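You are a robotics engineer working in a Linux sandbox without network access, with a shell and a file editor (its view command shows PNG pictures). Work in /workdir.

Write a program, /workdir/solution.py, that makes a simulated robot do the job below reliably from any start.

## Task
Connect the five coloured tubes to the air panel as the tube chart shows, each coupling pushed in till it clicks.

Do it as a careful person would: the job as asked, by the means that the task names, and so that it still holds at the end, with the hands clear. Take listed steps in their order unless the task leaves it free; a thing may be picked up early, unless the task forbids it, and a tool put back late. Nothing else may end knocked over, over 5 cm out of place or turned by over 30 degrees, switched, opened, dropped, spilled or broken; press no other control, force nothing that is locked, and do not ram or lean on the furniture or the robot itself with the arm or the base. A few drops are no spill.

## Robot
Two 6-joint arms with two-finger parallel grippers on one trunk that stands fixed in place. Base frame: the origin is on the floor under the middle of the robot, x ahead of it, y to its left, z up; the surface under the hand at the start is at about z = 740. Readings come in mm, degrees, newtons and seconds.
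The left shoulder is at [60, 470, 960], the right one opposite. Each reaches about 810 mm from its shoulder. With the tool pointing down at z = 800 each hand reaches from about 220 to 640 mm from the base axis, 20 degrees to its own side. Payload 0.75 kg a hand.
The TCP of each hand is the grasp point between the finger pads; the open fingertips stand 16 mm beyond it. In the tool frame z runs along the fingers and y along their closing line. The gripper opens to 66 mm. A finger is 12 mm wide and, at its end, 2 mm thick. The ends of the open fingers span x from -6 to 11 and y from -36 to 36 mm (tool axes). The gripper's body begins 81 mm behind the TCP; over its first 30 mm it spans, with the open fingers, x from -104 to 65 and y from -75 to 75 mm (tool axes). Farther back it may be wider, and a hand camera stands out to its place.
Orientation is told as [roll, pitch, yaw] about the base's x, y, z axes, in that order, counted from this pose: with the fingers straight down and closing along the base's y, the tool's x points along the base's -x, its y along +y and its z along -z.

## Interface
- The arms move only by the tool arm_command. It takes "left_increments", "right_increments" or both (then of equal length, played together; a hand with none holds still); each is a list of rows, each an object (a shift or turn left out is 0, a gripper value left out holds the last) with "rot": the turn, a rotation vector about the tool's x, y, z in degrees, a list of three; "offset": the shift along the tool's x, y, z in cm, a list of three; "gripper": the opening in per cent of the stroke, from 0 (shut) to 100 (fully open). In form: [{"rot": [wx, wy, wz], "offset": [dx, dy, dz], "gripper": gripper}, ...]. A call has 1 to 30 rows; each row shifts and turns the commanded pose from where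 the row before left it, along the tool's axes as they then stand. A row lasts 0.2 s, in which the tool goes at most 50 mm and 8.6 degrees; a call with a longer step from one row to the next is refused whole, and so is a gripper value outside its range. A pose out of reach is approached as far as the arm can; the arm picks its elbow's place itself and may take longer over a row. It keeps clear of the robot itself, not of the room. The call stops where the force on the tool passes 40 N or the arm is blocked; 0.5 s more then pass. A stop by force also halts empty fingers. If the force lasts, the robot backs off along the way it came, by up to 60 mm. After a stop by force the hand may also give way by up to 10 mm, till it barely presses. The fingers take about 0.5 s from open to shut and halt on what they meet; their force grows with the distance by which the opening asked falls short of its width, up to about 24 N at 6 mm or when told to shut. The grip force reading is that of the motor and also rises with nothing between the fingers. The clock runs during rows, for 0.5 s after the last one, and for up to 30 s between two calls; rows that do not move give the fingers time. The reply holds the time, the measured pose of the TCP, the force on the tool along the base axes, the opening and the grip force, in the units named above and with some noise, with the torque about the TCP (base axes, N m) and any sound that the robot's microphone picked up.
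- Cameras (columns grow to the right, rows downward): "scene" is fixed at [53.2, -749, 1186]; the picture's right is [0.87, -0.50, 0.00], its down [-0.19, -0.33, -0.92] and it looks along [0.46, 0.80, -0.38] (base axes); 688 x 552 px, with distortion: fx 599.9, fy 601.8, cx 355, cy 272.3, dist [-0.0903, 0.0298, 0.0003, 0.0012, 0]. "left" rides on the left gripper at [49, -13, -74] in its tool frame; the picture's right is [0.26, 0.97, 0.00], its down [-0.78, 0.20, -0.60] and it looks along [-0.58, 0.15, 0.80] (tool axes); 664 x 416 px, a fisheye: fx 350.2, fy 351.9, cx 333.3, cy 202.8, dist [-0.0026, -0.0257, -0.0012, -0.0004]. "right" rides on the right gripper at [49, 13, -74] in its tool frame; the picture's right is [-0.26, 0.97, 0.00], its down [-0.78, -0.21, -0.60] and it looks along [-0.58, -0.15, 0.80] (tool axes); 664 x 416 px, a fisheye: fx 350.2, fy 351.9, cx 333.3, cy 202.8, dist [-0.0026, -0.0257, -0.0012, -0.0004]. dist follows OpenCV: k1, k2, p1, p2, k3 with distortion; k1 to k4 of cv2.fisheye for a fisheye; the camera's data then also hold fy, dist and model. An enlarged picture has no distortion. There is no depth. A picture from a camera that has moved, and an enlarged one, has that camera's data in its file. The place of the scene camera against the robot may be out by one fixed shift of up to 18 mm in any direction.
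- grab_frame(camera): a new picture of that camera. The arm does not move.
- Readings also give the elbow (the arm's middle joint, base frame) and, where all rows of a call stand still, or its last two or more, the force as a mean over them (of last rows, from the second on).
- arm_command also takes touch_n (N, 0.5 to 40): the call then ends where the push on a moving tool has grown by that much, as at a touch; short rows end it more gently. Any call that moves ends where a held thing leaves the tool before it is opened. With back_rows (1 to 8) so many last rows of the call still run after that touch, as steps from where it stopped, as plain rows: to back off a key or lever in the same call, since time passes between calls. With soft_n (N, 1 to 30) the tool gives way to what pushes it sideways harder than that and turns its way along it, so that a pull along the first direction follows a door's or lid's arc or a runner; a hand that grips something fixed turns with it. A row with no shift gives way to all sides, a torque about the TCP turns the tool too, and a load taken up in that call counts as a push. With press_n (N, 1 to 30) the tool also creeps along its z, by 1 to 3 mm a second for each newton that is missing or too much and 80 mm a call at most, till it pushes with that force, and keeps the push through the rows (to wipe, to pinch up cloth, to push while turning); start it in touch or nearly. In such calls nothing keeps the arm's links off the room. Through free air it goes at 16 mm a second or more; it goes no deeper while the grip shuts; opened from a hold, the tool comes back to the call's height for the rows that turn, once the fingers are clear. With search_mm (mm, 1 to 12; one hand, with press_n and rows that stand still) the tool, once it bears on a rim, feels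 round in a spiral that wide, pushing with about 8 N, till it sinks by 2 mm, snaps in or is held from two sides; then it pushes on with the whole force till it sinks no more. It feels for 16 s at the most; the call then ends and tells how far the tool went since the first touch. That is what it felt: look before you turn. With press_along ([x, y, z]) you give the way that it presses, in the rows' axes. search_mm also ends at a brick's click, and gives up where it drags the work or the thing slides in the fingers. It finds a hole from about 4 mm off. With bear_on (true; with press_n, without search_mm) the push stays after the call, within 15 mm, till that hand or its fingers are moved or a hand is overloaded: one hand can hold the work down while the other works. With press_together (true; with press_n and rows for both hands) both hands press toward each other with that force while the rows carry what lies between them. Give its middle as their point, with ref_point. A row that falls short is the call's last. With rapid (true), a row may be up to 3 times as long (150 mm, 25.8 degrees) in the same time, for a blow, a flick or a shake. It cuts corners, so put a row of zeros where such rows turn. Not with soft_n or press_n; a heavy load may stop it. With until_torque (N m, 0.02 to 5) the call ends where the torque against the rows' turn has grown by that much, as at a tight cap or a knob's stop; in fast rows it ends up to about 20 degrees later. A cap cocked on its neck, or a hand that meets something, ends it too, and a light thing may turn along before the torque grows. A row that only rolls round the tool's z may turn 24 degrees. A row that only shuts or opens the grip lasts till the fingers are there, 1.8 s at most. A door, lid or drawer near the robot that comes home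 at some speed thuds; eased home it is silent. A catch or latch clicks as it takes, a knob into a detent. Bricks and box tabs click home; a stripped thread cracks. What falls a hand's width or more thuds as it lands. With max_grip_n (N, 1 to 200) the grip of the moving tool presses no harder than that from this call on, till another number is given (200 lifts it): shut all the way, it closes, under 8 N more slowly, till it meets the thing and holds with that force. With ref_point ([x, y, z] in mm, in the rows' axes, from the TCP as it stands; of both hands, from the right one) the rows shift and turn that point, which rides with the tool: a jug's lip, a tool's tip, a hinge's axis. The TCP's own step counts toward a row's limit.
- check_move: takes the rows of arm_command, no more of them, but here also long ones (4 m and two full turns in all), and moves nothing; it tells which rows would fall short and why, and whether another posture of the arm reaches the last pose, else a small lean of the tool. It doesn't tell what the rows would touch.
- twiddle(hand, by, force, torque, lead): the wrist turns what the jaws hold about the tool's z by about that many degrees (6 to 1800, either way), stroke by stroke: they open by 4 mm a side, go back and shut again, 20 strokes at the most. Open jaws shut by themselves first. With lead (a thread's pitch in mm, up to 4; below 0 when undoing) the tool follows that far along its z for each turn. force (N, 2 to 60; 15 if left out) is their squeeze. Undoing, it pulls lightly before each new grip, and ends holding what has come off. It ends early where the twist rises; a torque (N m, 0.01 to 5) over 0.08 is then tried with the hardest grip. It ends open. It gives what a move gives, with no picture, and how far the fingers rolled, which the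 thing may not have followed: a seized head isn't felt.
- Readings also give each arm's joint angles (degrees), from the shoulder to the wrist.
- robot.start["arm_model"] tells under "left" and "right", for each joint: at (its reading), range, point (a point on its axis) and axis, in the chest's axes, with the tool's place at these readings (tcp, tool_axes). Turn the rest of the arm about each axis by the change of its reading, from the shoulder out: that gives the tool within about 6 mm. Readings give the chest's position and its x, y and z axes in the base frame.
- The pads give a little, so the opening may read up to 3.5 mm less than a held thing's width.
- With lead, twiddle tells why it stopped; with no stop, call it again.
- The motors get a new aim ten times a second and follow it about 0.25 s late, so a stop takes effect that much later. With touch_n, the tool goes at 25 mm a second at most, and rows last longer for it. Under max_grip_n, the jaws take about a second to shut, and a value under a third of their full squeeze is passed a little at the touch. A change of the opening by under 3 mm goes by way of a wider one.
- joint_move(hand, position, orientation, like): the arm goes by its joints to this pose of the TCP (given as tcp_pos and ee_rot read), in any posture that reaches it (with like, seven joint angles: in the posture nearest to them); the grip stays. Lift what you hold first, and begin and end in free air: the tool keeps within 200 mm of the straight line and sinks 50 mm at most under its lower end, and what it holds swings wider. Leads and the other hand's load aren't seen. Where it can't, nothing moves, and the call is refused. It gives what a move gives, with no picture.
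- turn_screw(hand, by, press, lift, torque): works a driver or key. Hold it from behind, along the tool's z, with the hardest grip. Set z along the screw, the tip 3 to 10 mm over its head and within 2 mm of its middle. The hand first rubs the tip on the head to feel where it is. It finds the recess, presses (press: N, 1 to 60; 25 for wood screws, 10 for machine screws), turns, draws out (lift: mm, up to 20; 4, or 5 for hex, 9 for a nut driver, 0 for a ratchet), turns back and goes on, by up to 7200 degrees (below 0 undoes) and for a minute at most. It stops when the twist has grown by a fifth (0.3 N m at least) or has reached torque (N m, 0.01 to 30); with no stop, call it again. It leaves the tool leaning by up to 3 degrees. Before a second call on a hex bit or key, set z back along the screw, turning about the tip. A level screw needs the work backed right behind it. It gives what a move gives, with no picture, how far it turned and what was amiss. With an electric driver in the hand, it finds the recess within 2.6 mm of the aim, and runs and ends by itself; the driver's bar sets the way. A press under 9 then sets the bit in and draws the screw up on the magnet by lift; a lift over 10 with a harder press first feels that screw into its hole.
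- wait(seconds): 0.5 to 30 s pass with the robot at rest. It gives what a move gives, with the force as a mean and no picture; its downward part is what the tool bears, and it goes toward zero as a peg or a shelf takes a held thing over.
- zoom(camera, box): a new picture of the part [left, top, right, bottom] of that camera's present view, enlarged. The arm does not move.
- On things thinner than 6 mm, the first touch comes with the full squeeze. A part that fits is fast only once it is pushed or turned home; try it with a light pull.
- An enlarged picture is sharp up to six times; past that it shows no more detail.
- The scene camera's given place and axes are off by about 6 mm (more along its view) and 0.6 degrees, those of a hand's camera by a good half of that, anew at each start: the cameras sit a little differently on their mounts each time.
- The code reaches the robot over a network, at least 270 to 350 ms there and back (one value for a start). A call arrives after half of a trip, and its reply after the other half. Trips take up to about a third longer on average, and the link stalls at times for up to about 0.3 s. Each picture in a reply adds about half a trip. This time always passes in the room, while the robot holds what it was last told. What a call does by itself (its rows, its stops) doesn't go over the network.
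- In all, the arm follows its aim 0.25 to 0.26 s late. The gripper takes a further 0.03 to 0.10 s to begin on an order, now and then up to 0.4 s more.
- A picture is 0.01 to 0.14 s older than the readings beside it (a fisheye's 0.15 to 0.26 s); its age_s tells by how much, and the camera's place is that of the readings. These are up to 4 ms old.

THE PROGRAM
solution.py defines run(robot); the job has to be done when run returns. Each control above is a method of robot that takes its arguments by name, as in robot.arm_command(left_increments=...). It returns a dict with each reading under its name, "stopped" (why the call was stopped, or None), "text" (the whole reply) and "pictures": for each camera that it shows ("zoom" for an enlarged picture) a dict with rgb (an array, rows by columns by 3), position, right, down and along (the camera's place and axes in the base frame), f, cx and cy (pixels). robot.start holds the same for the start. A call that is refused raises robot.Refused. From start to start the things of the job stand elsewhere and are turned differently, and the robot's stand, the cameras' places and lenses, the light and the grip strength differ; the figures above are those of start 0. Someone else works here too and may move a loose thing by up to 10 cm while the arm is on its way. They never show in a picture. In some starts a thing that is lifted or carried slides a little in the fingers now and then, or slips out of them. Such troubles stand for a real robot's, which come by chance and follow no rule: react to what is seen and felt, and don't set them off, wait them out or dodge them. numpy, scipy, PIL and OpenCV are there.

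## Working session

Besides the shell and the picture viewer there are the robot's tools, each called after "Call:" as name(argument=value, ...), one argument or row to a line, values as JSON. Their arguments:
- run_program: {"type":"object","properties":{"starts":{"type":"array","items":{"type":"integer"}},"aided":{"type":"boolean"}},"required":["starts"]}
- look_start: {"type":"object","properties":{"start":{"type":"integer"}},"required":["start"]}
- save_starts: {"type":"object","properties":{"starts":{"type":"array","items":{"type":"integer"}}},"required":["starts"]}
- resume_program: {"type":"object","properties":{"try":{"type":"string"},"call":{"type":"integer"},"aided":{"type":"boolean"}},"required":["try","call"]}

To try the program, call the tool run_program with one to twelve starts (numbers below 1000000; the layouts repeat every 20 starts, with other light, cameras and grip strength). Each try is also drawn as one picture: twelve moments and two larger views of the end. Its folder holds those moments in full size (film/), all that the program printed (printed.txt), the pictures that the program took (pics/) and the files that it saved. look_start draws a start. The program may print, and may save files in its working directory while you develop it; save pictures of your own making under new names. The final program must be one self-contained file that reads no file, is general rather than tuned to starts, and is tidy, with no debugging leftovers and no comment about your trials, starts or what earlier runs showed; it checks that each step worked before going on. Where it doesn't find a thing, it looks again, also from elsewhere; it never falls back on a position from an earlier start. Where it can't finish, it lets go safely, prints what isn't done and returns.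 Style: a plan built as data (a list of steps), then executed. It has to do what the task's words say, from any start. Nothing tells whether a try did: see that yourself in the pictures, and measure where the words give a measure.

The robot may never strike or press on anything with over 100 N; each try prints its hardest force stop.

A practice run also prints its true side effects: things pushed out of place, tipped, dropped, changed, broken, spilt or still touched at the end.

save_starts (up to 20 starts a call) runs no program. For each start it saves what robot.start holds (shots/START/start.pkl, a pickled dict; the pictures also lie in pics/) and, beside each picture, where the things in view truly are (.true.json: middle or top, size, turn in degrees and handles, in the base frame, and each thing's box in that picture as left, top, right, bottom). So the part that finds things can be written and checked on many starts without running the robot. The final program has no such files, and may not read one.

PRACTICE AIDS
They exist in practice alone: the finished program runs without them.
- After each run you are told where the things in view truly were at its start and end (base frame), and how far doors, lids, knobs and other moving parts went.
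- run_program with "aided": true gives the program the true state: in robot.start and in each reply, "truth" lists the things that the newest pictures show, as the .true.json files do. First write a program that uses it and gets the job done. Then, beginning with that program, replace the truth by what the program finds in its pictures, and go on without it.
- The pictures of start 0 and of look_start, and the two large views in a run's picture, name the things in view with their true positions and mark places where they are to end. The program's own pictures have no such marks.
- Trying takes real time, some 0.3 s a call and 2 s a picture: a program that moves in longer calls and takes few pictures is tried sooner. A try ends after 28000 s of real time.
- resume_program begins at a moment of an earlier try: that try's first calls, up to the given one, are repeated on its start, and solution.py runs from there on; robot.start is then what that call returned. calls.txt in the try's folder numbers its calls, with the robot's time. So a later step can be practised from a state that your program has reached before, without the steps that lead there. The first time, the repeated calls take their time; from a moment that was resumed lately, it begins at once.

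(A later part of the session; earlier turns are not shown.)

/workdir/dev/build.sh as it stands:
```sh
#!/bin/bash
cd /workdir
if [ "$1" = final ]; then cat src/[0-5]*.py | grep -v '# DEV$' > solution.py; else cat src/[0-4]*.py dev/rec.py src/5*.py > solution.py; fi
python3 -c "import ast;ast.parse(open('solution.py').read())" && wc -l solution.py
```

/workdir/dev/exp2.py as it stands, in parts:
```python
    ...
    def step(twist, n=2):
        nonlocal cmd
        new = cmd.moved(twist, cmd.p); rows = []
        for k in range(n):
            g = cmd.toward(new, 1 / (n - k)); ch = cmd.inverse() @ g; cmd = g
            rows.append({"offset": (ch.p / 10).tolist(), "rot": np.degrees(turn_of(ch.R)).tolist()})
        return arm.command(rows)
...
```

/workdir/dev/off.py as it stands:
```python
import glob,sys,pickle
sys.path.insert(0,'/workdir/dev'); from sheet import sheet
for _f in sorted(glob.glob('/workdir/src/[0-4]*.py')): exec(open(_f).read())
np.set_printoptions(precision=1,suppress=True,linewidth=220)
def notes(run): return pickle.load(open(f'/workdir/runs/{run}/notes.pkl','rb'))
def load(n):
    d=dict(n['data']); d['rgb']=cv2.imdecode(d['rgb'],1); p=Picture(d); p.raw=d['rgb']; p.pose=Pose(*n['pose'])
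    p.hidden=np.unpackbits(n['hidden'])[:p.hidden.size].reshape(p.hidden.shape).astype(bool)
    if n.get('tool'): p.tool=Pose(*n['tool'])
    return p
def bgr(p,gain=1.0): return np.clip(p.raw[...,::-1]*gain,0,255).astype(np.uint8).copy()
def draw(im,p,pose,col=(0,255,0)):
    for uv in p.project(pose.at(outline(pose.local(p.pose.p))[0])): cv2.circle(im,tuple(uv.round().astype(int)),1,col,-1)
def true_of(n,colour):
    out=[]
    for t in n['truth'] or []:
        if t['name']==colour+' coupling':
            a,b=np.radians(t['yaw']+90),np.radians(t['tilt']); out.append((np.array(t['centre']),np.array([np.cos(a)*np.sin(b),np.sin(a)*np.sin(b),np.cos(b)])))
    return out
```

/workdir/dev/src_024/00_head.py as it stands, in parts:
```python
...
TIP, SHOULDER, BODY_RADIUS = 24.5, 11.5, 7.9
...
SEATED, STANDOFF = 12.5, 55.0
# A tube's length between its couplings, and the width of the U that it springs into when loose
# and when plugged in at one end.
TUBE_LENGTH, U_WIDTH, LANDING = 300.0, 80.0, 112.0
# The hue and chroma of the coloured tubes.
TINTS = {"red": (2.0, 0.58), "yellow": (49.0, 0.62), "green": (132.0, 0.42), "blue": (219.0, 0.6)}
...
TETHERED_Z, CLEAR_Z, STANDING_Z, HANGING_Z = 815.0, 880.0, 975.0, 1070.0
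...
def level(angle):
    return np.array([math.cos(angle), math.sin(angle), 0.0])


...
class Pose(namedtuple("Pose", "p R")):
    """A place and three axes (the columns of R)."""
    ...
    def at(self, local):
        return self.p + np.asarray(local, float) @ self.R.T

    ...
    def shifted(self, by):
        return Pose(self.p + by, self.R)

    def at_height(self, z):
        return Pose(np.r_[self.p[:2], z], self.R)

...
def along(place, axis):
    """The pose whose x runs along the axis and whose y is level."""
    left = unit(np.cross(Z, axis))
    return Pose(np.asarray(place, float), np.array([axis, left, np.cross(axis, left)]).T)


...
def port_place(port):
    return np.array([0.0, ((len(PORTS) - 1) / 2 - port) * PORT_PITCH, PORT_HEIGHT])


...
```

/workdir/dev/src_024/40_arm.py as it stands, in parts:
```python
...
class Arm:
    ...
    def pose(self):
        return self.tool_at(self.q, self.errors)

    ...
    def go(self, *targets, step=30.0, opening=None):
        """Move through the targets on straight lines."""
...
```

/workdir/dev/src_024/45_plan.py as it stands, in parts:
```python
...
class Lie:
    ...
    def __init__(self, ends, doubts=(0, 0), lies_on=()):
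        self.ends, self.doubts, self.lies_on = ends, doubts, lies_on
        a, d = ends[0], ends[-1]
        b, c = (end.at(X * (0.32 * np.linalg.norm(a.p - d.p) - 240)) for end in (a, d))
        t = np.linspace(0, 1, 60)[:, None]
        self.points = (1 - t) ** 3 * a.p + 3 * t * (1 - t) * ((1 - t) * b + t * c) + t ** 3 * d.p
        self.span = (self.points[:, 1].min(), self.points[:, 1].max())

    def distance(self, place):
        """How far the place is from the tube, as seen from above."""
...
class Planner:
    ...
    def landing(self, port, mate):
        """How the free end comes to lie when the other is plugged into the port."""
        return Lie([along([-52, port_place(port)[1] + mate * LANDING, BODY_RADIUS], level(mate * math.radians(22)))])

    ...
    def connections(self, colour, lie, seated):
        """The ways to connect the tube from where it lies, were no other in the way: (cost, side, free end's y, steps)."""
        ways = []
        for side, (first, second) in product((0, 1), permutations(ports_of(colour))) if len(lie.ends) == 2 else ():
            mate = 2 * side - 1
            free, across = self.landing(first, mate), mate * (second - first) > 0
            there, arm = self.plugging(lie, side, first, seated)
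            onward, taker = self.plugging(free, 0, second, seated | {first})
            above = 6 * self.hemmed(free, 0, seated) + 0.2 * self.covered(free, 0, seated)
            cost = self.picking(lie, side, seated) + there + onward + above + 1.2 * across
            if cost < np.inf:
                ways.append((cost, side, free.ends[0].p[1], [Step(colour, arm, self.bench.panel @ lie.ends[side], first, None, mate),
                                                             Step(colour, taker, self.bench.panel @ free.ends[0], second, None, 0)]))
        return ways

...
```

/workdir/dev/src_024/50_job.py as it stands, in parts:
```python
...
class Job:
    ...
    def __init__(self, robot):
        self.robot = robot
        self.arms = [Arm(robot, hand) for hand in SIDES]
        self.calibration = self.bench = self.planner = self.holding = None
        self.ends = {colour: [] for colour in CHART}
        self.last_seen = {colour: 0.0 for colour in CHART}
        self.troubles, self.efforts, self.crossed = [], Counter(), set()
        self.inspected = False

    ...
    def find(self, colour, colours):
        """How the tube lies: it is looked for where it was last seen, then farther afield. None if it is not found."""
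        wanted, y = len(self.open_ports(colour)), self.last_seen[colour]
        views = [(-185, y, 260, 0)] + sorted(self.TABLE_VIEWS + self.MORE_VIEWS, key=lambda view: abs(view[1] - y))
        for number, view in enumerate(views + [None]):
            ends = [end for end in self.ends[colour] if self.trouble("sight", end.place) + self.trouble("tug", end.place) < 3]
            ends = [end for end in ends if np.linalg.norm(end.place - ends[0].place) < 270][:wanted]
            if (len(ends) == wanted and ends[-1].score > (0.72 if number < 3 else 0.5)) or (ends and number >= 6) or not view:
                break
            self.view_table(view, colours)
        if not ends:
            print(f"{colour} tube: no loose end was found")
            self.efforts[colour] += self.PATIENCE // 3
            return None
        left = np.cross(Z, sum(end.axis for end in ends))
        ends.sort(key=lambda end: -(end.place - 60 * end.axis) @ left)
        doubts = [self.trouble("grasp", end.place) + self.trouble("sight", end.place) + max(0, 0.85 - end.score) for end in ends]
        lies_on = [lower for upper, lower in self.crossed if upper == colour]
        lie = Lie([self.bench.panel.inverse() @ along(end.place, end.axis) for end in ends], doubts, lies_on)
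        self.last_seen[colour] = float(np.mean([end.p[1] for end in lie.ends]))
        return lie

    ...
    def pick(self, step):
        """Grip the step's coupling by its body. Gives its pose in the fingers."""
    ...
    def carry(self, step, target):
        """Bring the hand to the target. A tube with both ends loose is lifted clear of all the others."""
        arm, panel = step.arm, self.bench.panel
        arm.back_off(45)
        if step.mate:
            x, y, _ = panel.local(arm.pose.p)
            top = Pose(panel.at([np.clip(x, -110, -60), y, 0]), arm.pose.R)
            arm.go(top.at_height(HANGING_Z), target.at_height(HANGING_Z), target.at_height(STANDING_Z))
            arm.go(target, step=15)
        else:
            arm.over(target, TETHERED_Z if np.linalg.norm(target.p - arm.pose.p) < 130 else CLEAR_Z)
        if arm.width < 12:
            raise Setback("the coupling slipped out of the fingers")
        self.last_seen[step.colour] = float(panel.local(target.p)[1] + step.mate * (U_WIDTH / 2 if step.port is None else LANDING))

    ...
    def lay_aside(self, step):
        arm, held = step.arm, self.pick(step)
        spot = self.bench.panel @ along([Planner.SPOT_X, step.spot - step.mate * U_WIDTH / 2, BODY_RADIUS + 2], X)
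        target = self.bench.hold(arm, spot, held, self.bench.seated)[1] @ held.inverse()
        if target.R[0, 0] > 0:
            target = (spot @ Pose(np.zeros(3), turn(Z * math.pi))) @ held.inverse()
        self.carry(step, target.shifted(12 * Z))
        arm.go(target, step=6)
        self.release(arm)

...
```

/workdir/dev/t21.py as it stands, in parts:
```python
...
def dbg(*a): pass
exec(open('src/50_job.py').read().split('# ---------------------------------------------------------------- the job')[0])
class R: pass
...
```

View /workdir/v/a.png

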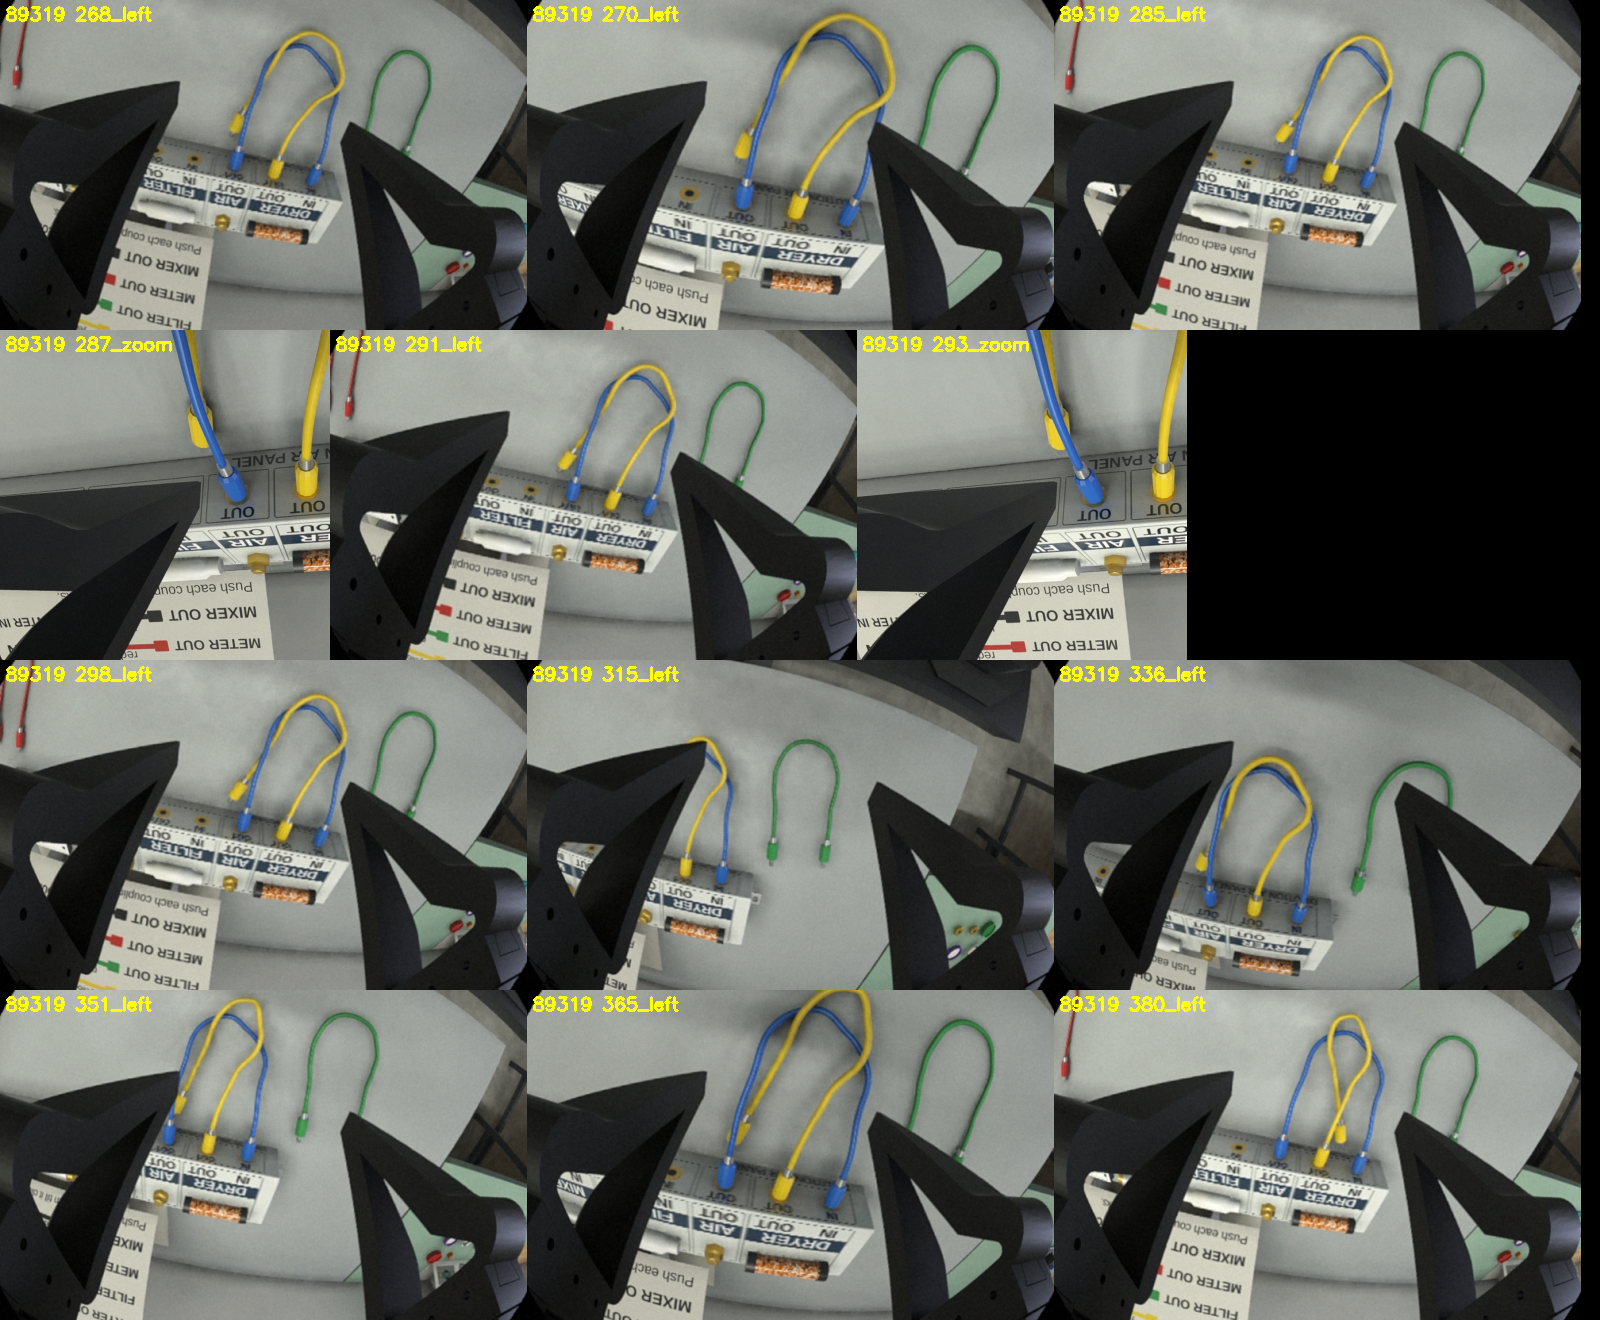

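```bash
cd /workdir; python3 - <<'E'
p='src/00_head.py'; s=open(p).read()
s=s.replace("""# A tube's length between its couplings, and the width of the U that it springs into when loose
# and when plugged in at one end.
TUBE_LENGTH, U_WIDTH, LANDING = 300.0, 80.0, 112.0
""","""# A tube's length between its couplings, and the width of the U that it springs into when loose.
TUBE_LENGTH, U_WIDTH = 300.0, 80.0
# Bound for a port, a hanging tube touches down this far to its free end's side and is drawn open to that width.
LEAD, LANDING = 50.0, 135.0
""")
open(p,'w').write(s)

p='src/45_plan.py'; s=open(p).read()
s=s.replace("""        self.span = (self.points[:, 1].min(), self.points[:, 1].max())
""","""        self.span = (self.points[:, 1].min(), self.points[:, 1].max())
        self.closed = len(ends) == 2 and np.linalg.norm(a.p - d.p) < U_WIDTH / 2
""")
s=s.replace("""    Of two tubes that cross, the upper is taken first.\"\"\"""","""    Of two tubes that cross, the upper is taken first. One whose ends meet is first laid open,
    as they may be hooked together.\"\"\"""")
s=s.replace("there + onward + above + 1.2 * across","there + onward + above + 1.2 * across + 4 * lie.closed")
s=s.replace("along([-52, port_place(port)[1] + mate * LANDING, BODY_RADIUS], level(mate * math.radians(22)))","along([-62, port_place(port)[1] + mate * LANDING, BODY_RADIUS], level(mate * math.radians(30)))")
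open(p,'w').write(s)

p='src/50_job.py'; s=open(p).read()
s=s.replace("self.troubles, self.efforts, self.crossed = [], Counter(), set()","self.troubles, self.efforts, self.lifted, self.crossed = [], Counter(), Counter(), set()")
s=s.replace("""        self.last_seen[colour] = float(np.mean([end.p[1] for end in lie.ends]))
""","""        if lie.closed:
            # Hooked ends only part when the upper one is lifted, so the two take turns.
            lie.doubts = [doubt + 3 * self.lifted[colour, mate] for doubt, mate in zip(doubts, (-1, 1))]
        self.last_seen[colour] = float(np.mean([end.p[1] for end in lie.ends]))
""")
s=s.replace("""            top = Pose(panel.at([np.clip(x, -110, -60), y, 0]), arm.pose.R)
            arm.go(top.at_height(HANGING_Z), target.at_height(HANGING_Z), target.at_height(STANDING_Z))
            arm.go(target, step=15)
""","""            arm.go(Pose(panel.at([np.clip(x, -110, -60), y, 0]), arm.pose.R).at_height(HANGING_Z))
            beside = target.shifted(step.mate * (0 if step.port is None else LEAD) * self.bench.left)
            arm.go(beside.at_height(HANGING_Z), beside.at_height(STANDING_Z), target, step=15)
""")
s=s.replace("""        arm, held = step.arm, self.pick(step)
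        spot =""","""        arm, held = step.arm, self.pick(step)
        self.lifted[step.colour, step.mate] += 1
        spot =""")
open(p,'w').write(s)
E
diff -r dev/src_024 src; grep -h "mate 0" runs/028_*/dbg.txt | awk '{print}' | sed -E 's/.*MOVE (\w+) (\w+) \[ *([-0-9.]+) +[-0-9.]+ +[-0-9.]+ *\] (-?[0-9]+).*/\3,\4/' | tr '\n' ' '; ls dev/*.py | tr '\n' ' '
```

```text
diff -r dev/src_024/00_head.py src/00_head.py
40,42c40,43
< # A tube's length between its couplings, and the width of the U that it springs into when loose
< # and when plugged in at one end.
< TUBE_LENGTH, U_WIDTH, LANDING = 300.0, 80.0, 112.0
---
> # A tube's length between its couplings, and the width of the U that it springs into when loose.
> TUBE_LENGTH, U_WIDTH = 300.0, 80.0
> # Bound for a port, a hanging tube touches down this far to its free end's side and is drawn open to that width.
> LEAD, LANDING = 50.0, 135.0
diff -r dev/src_024/45_plan.py src/45_plan.py
94a95
>         self.closed = len(ends) == 2 and np.linalg.norm(a.p - d.p) < U_WIDTH / 2
111c112,113
<     Of two tubes that cross, the upper is taken first."""
---
>     Of two tubes that cross, the upper is taken first. One whose ends meet is first laid open,
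>     as they may be hooked together."""
125c127
<         return Lie([along([-52, port_place(port)[1] + mate * LANDING, BODY_RADIUS], level(mate * math.radians(22)))])
---
>         return Lie([along([-62, port_place(port)[1] + mate * LANDING, BODY_RADIUS], level(mate * math.radians(30)))])
196c198
<             cost = self.picking(lie, side, seated) + there + onward + above + 1.2 * across
---
>             cost = self.picking(lie, side, seated) + there + onward + above + 1.2 * across + 4 * lie.closed
diff -r dev/src_024/50_job.py src/50_job.py
24c24
<         self.troubles, self.efforts, self.crossed = [], Counter(), set()
---
>         self.troubles, self.efforts, self.lifted, self.crossed = [], Counter(), Counter(), set()
182a183,185
>         if lie.closed:
>             # Hooked ends only part when the upper one is lifted, so the two take turns.
>             lie.doubts = [doubt + 3 * self.lifted[colour, mate] for doubt, mate in zip(doubts, (-1, 1))]
317,319c320,322
<             top = Pose(panel.at([np.clip(x, -110, -60), y, 0]), arm.pose.R)
<             arm.go(top.at_height(HANGING_Z), target.at_height(HANGING_Z), target.at_height(STANDING_Z))
<             arm.go(target, step=15)
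---
>             arm.go(Pose(panel.at([np.clip(x, -110, -60), y, 0]), arm.pose.R).at_height(HANGING_Z))
>             beside = target.shifted(step.mate * (0 if step.port is None else LEAD) * self.bench.left)
>             arm.go(beside.at_height(HANGING_Z), beside.at_height(STANDING_Z), target, step=15)
347a351
>         self.lifted[step.colour, step.mate] += 1
-96.1,42 -37.8,-23 -84.9,41 -106.7,-51 -86.9,-42 -82.7,-39 -78.2,-37 -76.2,35 -81.5,37 -85.3,-39 -85.7,-40 -83.6,39 -87.5,-43 -70.8,34 -121.8,57 -108.8,54 -80.6,-38 -72.9,-34 -112.2,55 -111.,-52 -105.2,49 -96.1,-44 -87.3,-40 -131.,-61 -89.5,-42 dev/base.py dev/cam.py dev/exp1.py dev/exp2.py dev/exp20.py dev/exp21.py dev/exp22.py dev/exp23.py dev/exp24.py dev/exp25.py dev/exp3.py dev/exp_head.py dev/final_024.py dev/hist.py dev/kin.py dev/off.py dev/panel.py dev/pp.py dev/push1.py dev/push2.py dev/rec.py dev/sheet.py dev/t1.py dev/t10.py dev/t11.py dev/t12.py dev/t13.py dev/t14.py dev/t15.py dev/t16.py dev/t17.py dev/t2.py dev/t20.py dev/t21.py dev/t22.py dev/t23.py dev/t24.py dev/t25.py dev/t26.py dev/t27.py dev/t28.py dev/t3.py dev/t30.py dev/t31.py dev/t32.py dev/t4.py dev/t5.py dev/t6.py dev/t7.py dev/t8.py dev/t9.py 
```

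```bash
cd /workdir; sed -i 's/along(\[-62, port_place(port)\[1\] + mate \* LANDING, BODY_RADIUS\], level(mate \* math.radians(30)))/along([-85, port_place(port)[1] + mate * LANDING, BODY_RADIUS], level(mate * math.radians(40)))/' src/45_plan.py; grep -l "Planner" dev/t*.py; cat dev/hist.py; tail -n +1 $(grep -l "Planner" dev/t*.py | tail -1)
```

```text
dev/t24.py
# history of the true seating of couplings, and the main events
exec(open('dev/off.py').read())
import re
run=sys.argv[1]; N=notes(run); lines=open(f'runs/{run}/dbg.txt').read().split('\n')
pat=sys.argv[2] if len(sys.argv)>2 else 'MOVE|SETBACK'
ev=[(int(re.match(r'\[(\d+)\]',l).group(1)),1,l[:170]) for l in lines if re.match(r'\[(\d+)\]',l) and re.search(pat,l)]
panel=Pose(*pickle.load(open(f'runs/{run}/panel.pkl','rb')))
state={}
for n in N:
    for c in CHART:
        T=[panel.local(p) for p,d in true_of(n,c)]
        if len(T)<2: continue
        s=tuple(sorted((int(round(4.5-t[1]/55)),round(t[0]/1.5)) for t in T if t[0]>-30 and t[2]>34 and t[2]<44))
        if s!=state.get(c,()): ev.append((n['n'],0,f"[{n['n']}]      TRUTH {c} "+' '.join(str(t.round()) for t in T)))
        state[c]=s
for e in sorted(ev): print(e[2])
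exec(open('dev/off.py').read())
import time
LOG=[]
def dbg(*a): LOG.append(a)
class R: pass
L=pickle.load(open('dev/layouts.pkl','rb'))
for S in map(int,sys.argv[1:] or range(20)):
    s=pickle.load(open(f'shots/{S}/start.pkl','rb')); r=R(); r.start=s
    arms=[Arm(r,h) for h in SIDES]; panel=Pose(*L[S]['panel']).shifted(10*X); b=Bench(arms,panel); b.room={1:590,-1:680}
    lies={}
    for c,ends in L[S]['ends'].items():
        E=[panel.inverse()@along(p,d*np.sign(d[0])) for p,d in ends]; left=np.cross(Z,sum(e.R[:,0] for e in E))
        lies[c]=Lie(sorted(E,key=lambda e:-e.at(-60*X)@left))
    t=time.time(); P=Planner(b); steps=P.plan(lies)
    print(S,f"{time.time()-t:.1f}s cost {LOG[-1][2]:.1f} n {LOG[-1][3]}:",' '.join(f"{s.colour[:3]}{s.arm.hand[0].upper()}"+(f"{s.port}" if s.port is not None else f"@{s.spot:.0f}")+{0:"",1:"<",-1:">"}[s.mate] for s in steps))
```

```bash
cd /workdir; python3 dev/t24.py > /tmp/new.txt; sed 's#/workdir/src/#/workdir/dev/src_024/#' dev/off.py > /tmp/off_old.py; sed "s#dev/off.py#/tmp/off_old.py#" dev/t24.py > /tmp/t24_old.py; python3 /tmp/t24_old.py > /tmp/old.txt; paste -d'\n' /tmp/old.txt /tmp/new.txt | cut -c1-170
```

```text
0 3.1s cost 9.2 n 190: bluL0> bluL2 yelL1> yelL3 blaR@-520< greL@0> greR7< greR4 redR8< redR5 blaR9> blaR6
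0 3.0s cost 9.2 n 173: bluL0> bluL2 yelL1> yelL3 blaR@-520< greL@0> greR7< greR4 redR8< redR5 blaR9> blaR6
1 4.8s cost 11.4 n 1175: bluL@320< blaR@-520< greL@60> greR7< greR4 yelR@120< yelL1> yelL3 bluL2< bluL0 redR8< redR5 blaR9> blaR6
1 4.5s cost 11.5 n 1226: bluL@320< blaR@-520< greL@60> greR7< greR4 yelR@120< yelL3< yelL1 bluL2< bluL0 redR8< redR5 blaR9> blaR6
2 3.9s cost 10.6 n 488: blaR@-520< bluL0> bluL2 yelR@20> yelL1> yelL3 greL@-20> greR7< greR4 redR8< redR5 blaR9> blaR6
2 3.5s cost 10.6 n 433: blaR@-520< bluL0> bluL2 yelR@20> yelL1> yelL3 greL@-20> greR7< greR4 redR8< redR5 blaR9> blaR6
3 3.3s cost 10.1 n 229: blaR@-500> yelR@20> bluL0> bluL2 yelL1> yelL3 greL@0> greR7< greR4 blaR6> blaR9 redR8> redR5
3 2.9s cost 10.1 n 189: blaR@-500> yelR@20> bluL0> bluL2 yelL1> yelL3 greL@0> greR7< greR4 blaR6> blaR9 redR8> redR5
4 3.5s cost 8.8 n 263: bluL0> bluL2 yelL1> yelL3 blaR@-520< greL4> greR7 redR8< redR5 blaR9> blaR6
4 3.4s cost 8.9 n 272: bluL0> bluL2 yelL1> yelL3 blaR@-520< greL4> greR7 redR8< redR5 blaR9> blaR6
5 3.3s cost 8.8 n 107: yelR@-520< blaR6> blaR9 greR7< greR4 bluL0> bluL2 redR5< redR8 yelR3< yelL1
5 4.2s cost 9.7 n 509: bluL@380< yelR@-520< blaR6> blaR9 greR7< greR4 redR5< redR8 yelR3< yelL1 bluL2< bluL0
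6 3.6s cost 10.2 n 240: bluL2< bluL0 blaL@20< blaR@-340< yelL1> yelL3 redR8< redR5 greL4> greR7 blaR9> blaR6
6 4.0s cost 10.6 n 555: greL@460> bluL2< bluL0 blaL@20< blaR@-340< yelL1> yelL3 redR8< redR5 greL4> greR7 blaR9> blaR6
7 3.5s cost 10.0 n 444: blaR@-520< bluL0> bluL2 greL@40> yelR3< yelL1 greR7< greR4 redR8< redR5 blaR9> blaR6
7 9.9s cost 11.4 n 4205: blaR@-300> greL@80> greR@-520< bluL0> bluL2 yelR@40> yelL1> yelR3 redR5> redR8 greR4> greR7 blaR9> blaR6
8 4.0s cost 9.3 n 188: yelR@-520< blaR9< blaR6 greL@60> greR7< greR4 redR8> redR5 bluL2< bluL0 yelR3< yelL1
8 5.8s cost 11.3 n 1641: redR@-500> blaR@-280> bluL0> bluL2 yelR@40> yelL1> yelL3 greL@-20> greR4> greR7 blaR6> blaR9 redR8> redR5
9 3.2s cost 10.6 n 327: bluL0> bluL2 blaR@-500> yelR@40> yelL1> yelL3 greL@0> greR7< greR4 blaR6> blaR9 redR8> redR5
9 3.3s cost 10.6 n 295: bluL0> bluL2 blaR@-500> yelR@40> yelL1> yelL3 greL@0> greR7< greR4 blaR6> blaR9 redR8> redR5
10 4.1s cost 10.4 n 273: bluL0> bluL2 blaR@-520< yelR@40> yelL1> yelL3 greL@0> greR7< greR4 redR8< redR5 blaR9> blaR6
10 4.0s cost 10.4 n 234: bluL0> bluL2 blaR@-520< yelR@40> yelL1> yelL3 greL@0> greR7< greR4 redR8< redR5 blaR9> blaR6
11 3.0s cost 8.5 n 132: bluL0> bluL2 blaR@-520< yelL1> yelL3 redR8< redR5 greL4> greR7 blaR9> blaR6
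11 2.7s cost 8.5 n 132: bluL0> bluL2 blaR@-520< yelL1> yelL3 redR8< redR5 greL4> greR7 blaR9> blaR6
12 3.3s cost 9.0 n 185: bluL0> bluL2 blaR@-500> yelR@-40> yelL1> yelL3 greL4> greR7 blaR6> blaR9 redR8> redR5
12 3.2s cost 9.0 n 151: bluL0> bluL2 blaR@-500> yelR@-40> yelL1> yelL3 greL4> greR7 blaR6> blaR9 redR8> redR5
13 4.1s cost 10.3 n 252: blaR@-520< bluL0> bluL2 yelR@-20> yelL1> yelL3 greL@-40> greR7< greR4 blaR6> blaR9 redR8> redR5
13 4.4s cost 10.3 n 221: blaR@-520< bluL0> bluL2 yelR@-20> yelL1> yelL3 greL@-40> greR7< greR4 blaR6> blaR9 redR8> redR5
14 3.2s cost 9.5 n 189: bluL0> bluL2 blaR@-500> yelR@-40> yelL1> yelL3 greL4> greR7 blaR6> blaR9 redR8> redR5
14 2.9s cost 9.5 n 172: bluL0> bluL2 blaR@-500> yelR@-40> yelL1> yelL3 greL4> greR7 blaR6> blaR9 redR8> redR5
15 4.9s cost 9.8 n 590: bluL0> bluL2 yelR@20< yelL1> yelL3 blaR@-520< redR5> redR8 greL4> greR7 blaR9> blaR6
15 3.3s cost 9.8 n 307: bluL0> bluL2 yelR@20< yelL1> yelL3 blaR@-520< redR5> redR8 greL4> greR7 blaR9> blaR6
16 4.1s cost 9.6 n 362: blaR@-520< yelR@-40< bluL0> bluL2 yelL1> yelL3 redR5> redR8 greL4> greR7 blaR9> blaR6
16 4.2s cost 9.5 n 326: blaR@-520< yelR@-40< bluL0> bluL2 yelL1> yelL3 redR5> redR8 greL4> greR7 blaR9> blaR6
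17 3.4s cost 10.8 n 373: bluL0> bluL2 blaR@-520< yelR@40> yelL1> yelL3 greL@0> greR7< greR4 redR8< redR5 blaR9> blaR6
17 3.4s cost 10.7 n 341: bluL0> bluL2 blaR@-520< yelR@40> yelL1> yelL3 greL@0> greR7< greR4 redR8< redR5 blaR9> blaR6
18 4.3s cost 9.7 n 282: yelR@-520< blaR6> blaR9 greL@80> greR7< greR4 redR5< redR8 bluL0> bluR2 yelR3< yelL1
18 6.3s cost 10.4 n 1473: bluR@-520< yelR@200< blaR6> blaR9 greL@80> greR7< greR4 redR5< redR8 yelR3< yelL1 bluR2< bluL0
19 3.6s cost 9.3 n 268: bluL2< bluL0 blaR@-520< yelR@-40> yelL1> yelL3 redR5> redR8 greL4> greR7 blaR9> blaR6
19 3.5s cost 9.3 n 241: bluL2< bluL0 blaR@-520< yelR@-40> yelL1> yelL3 redR5> redR8 greL4> greR7 blaR9> blaR6
```

```bash
cd /workdir; dev/build.sh
```

```text
1835 solution.py
```

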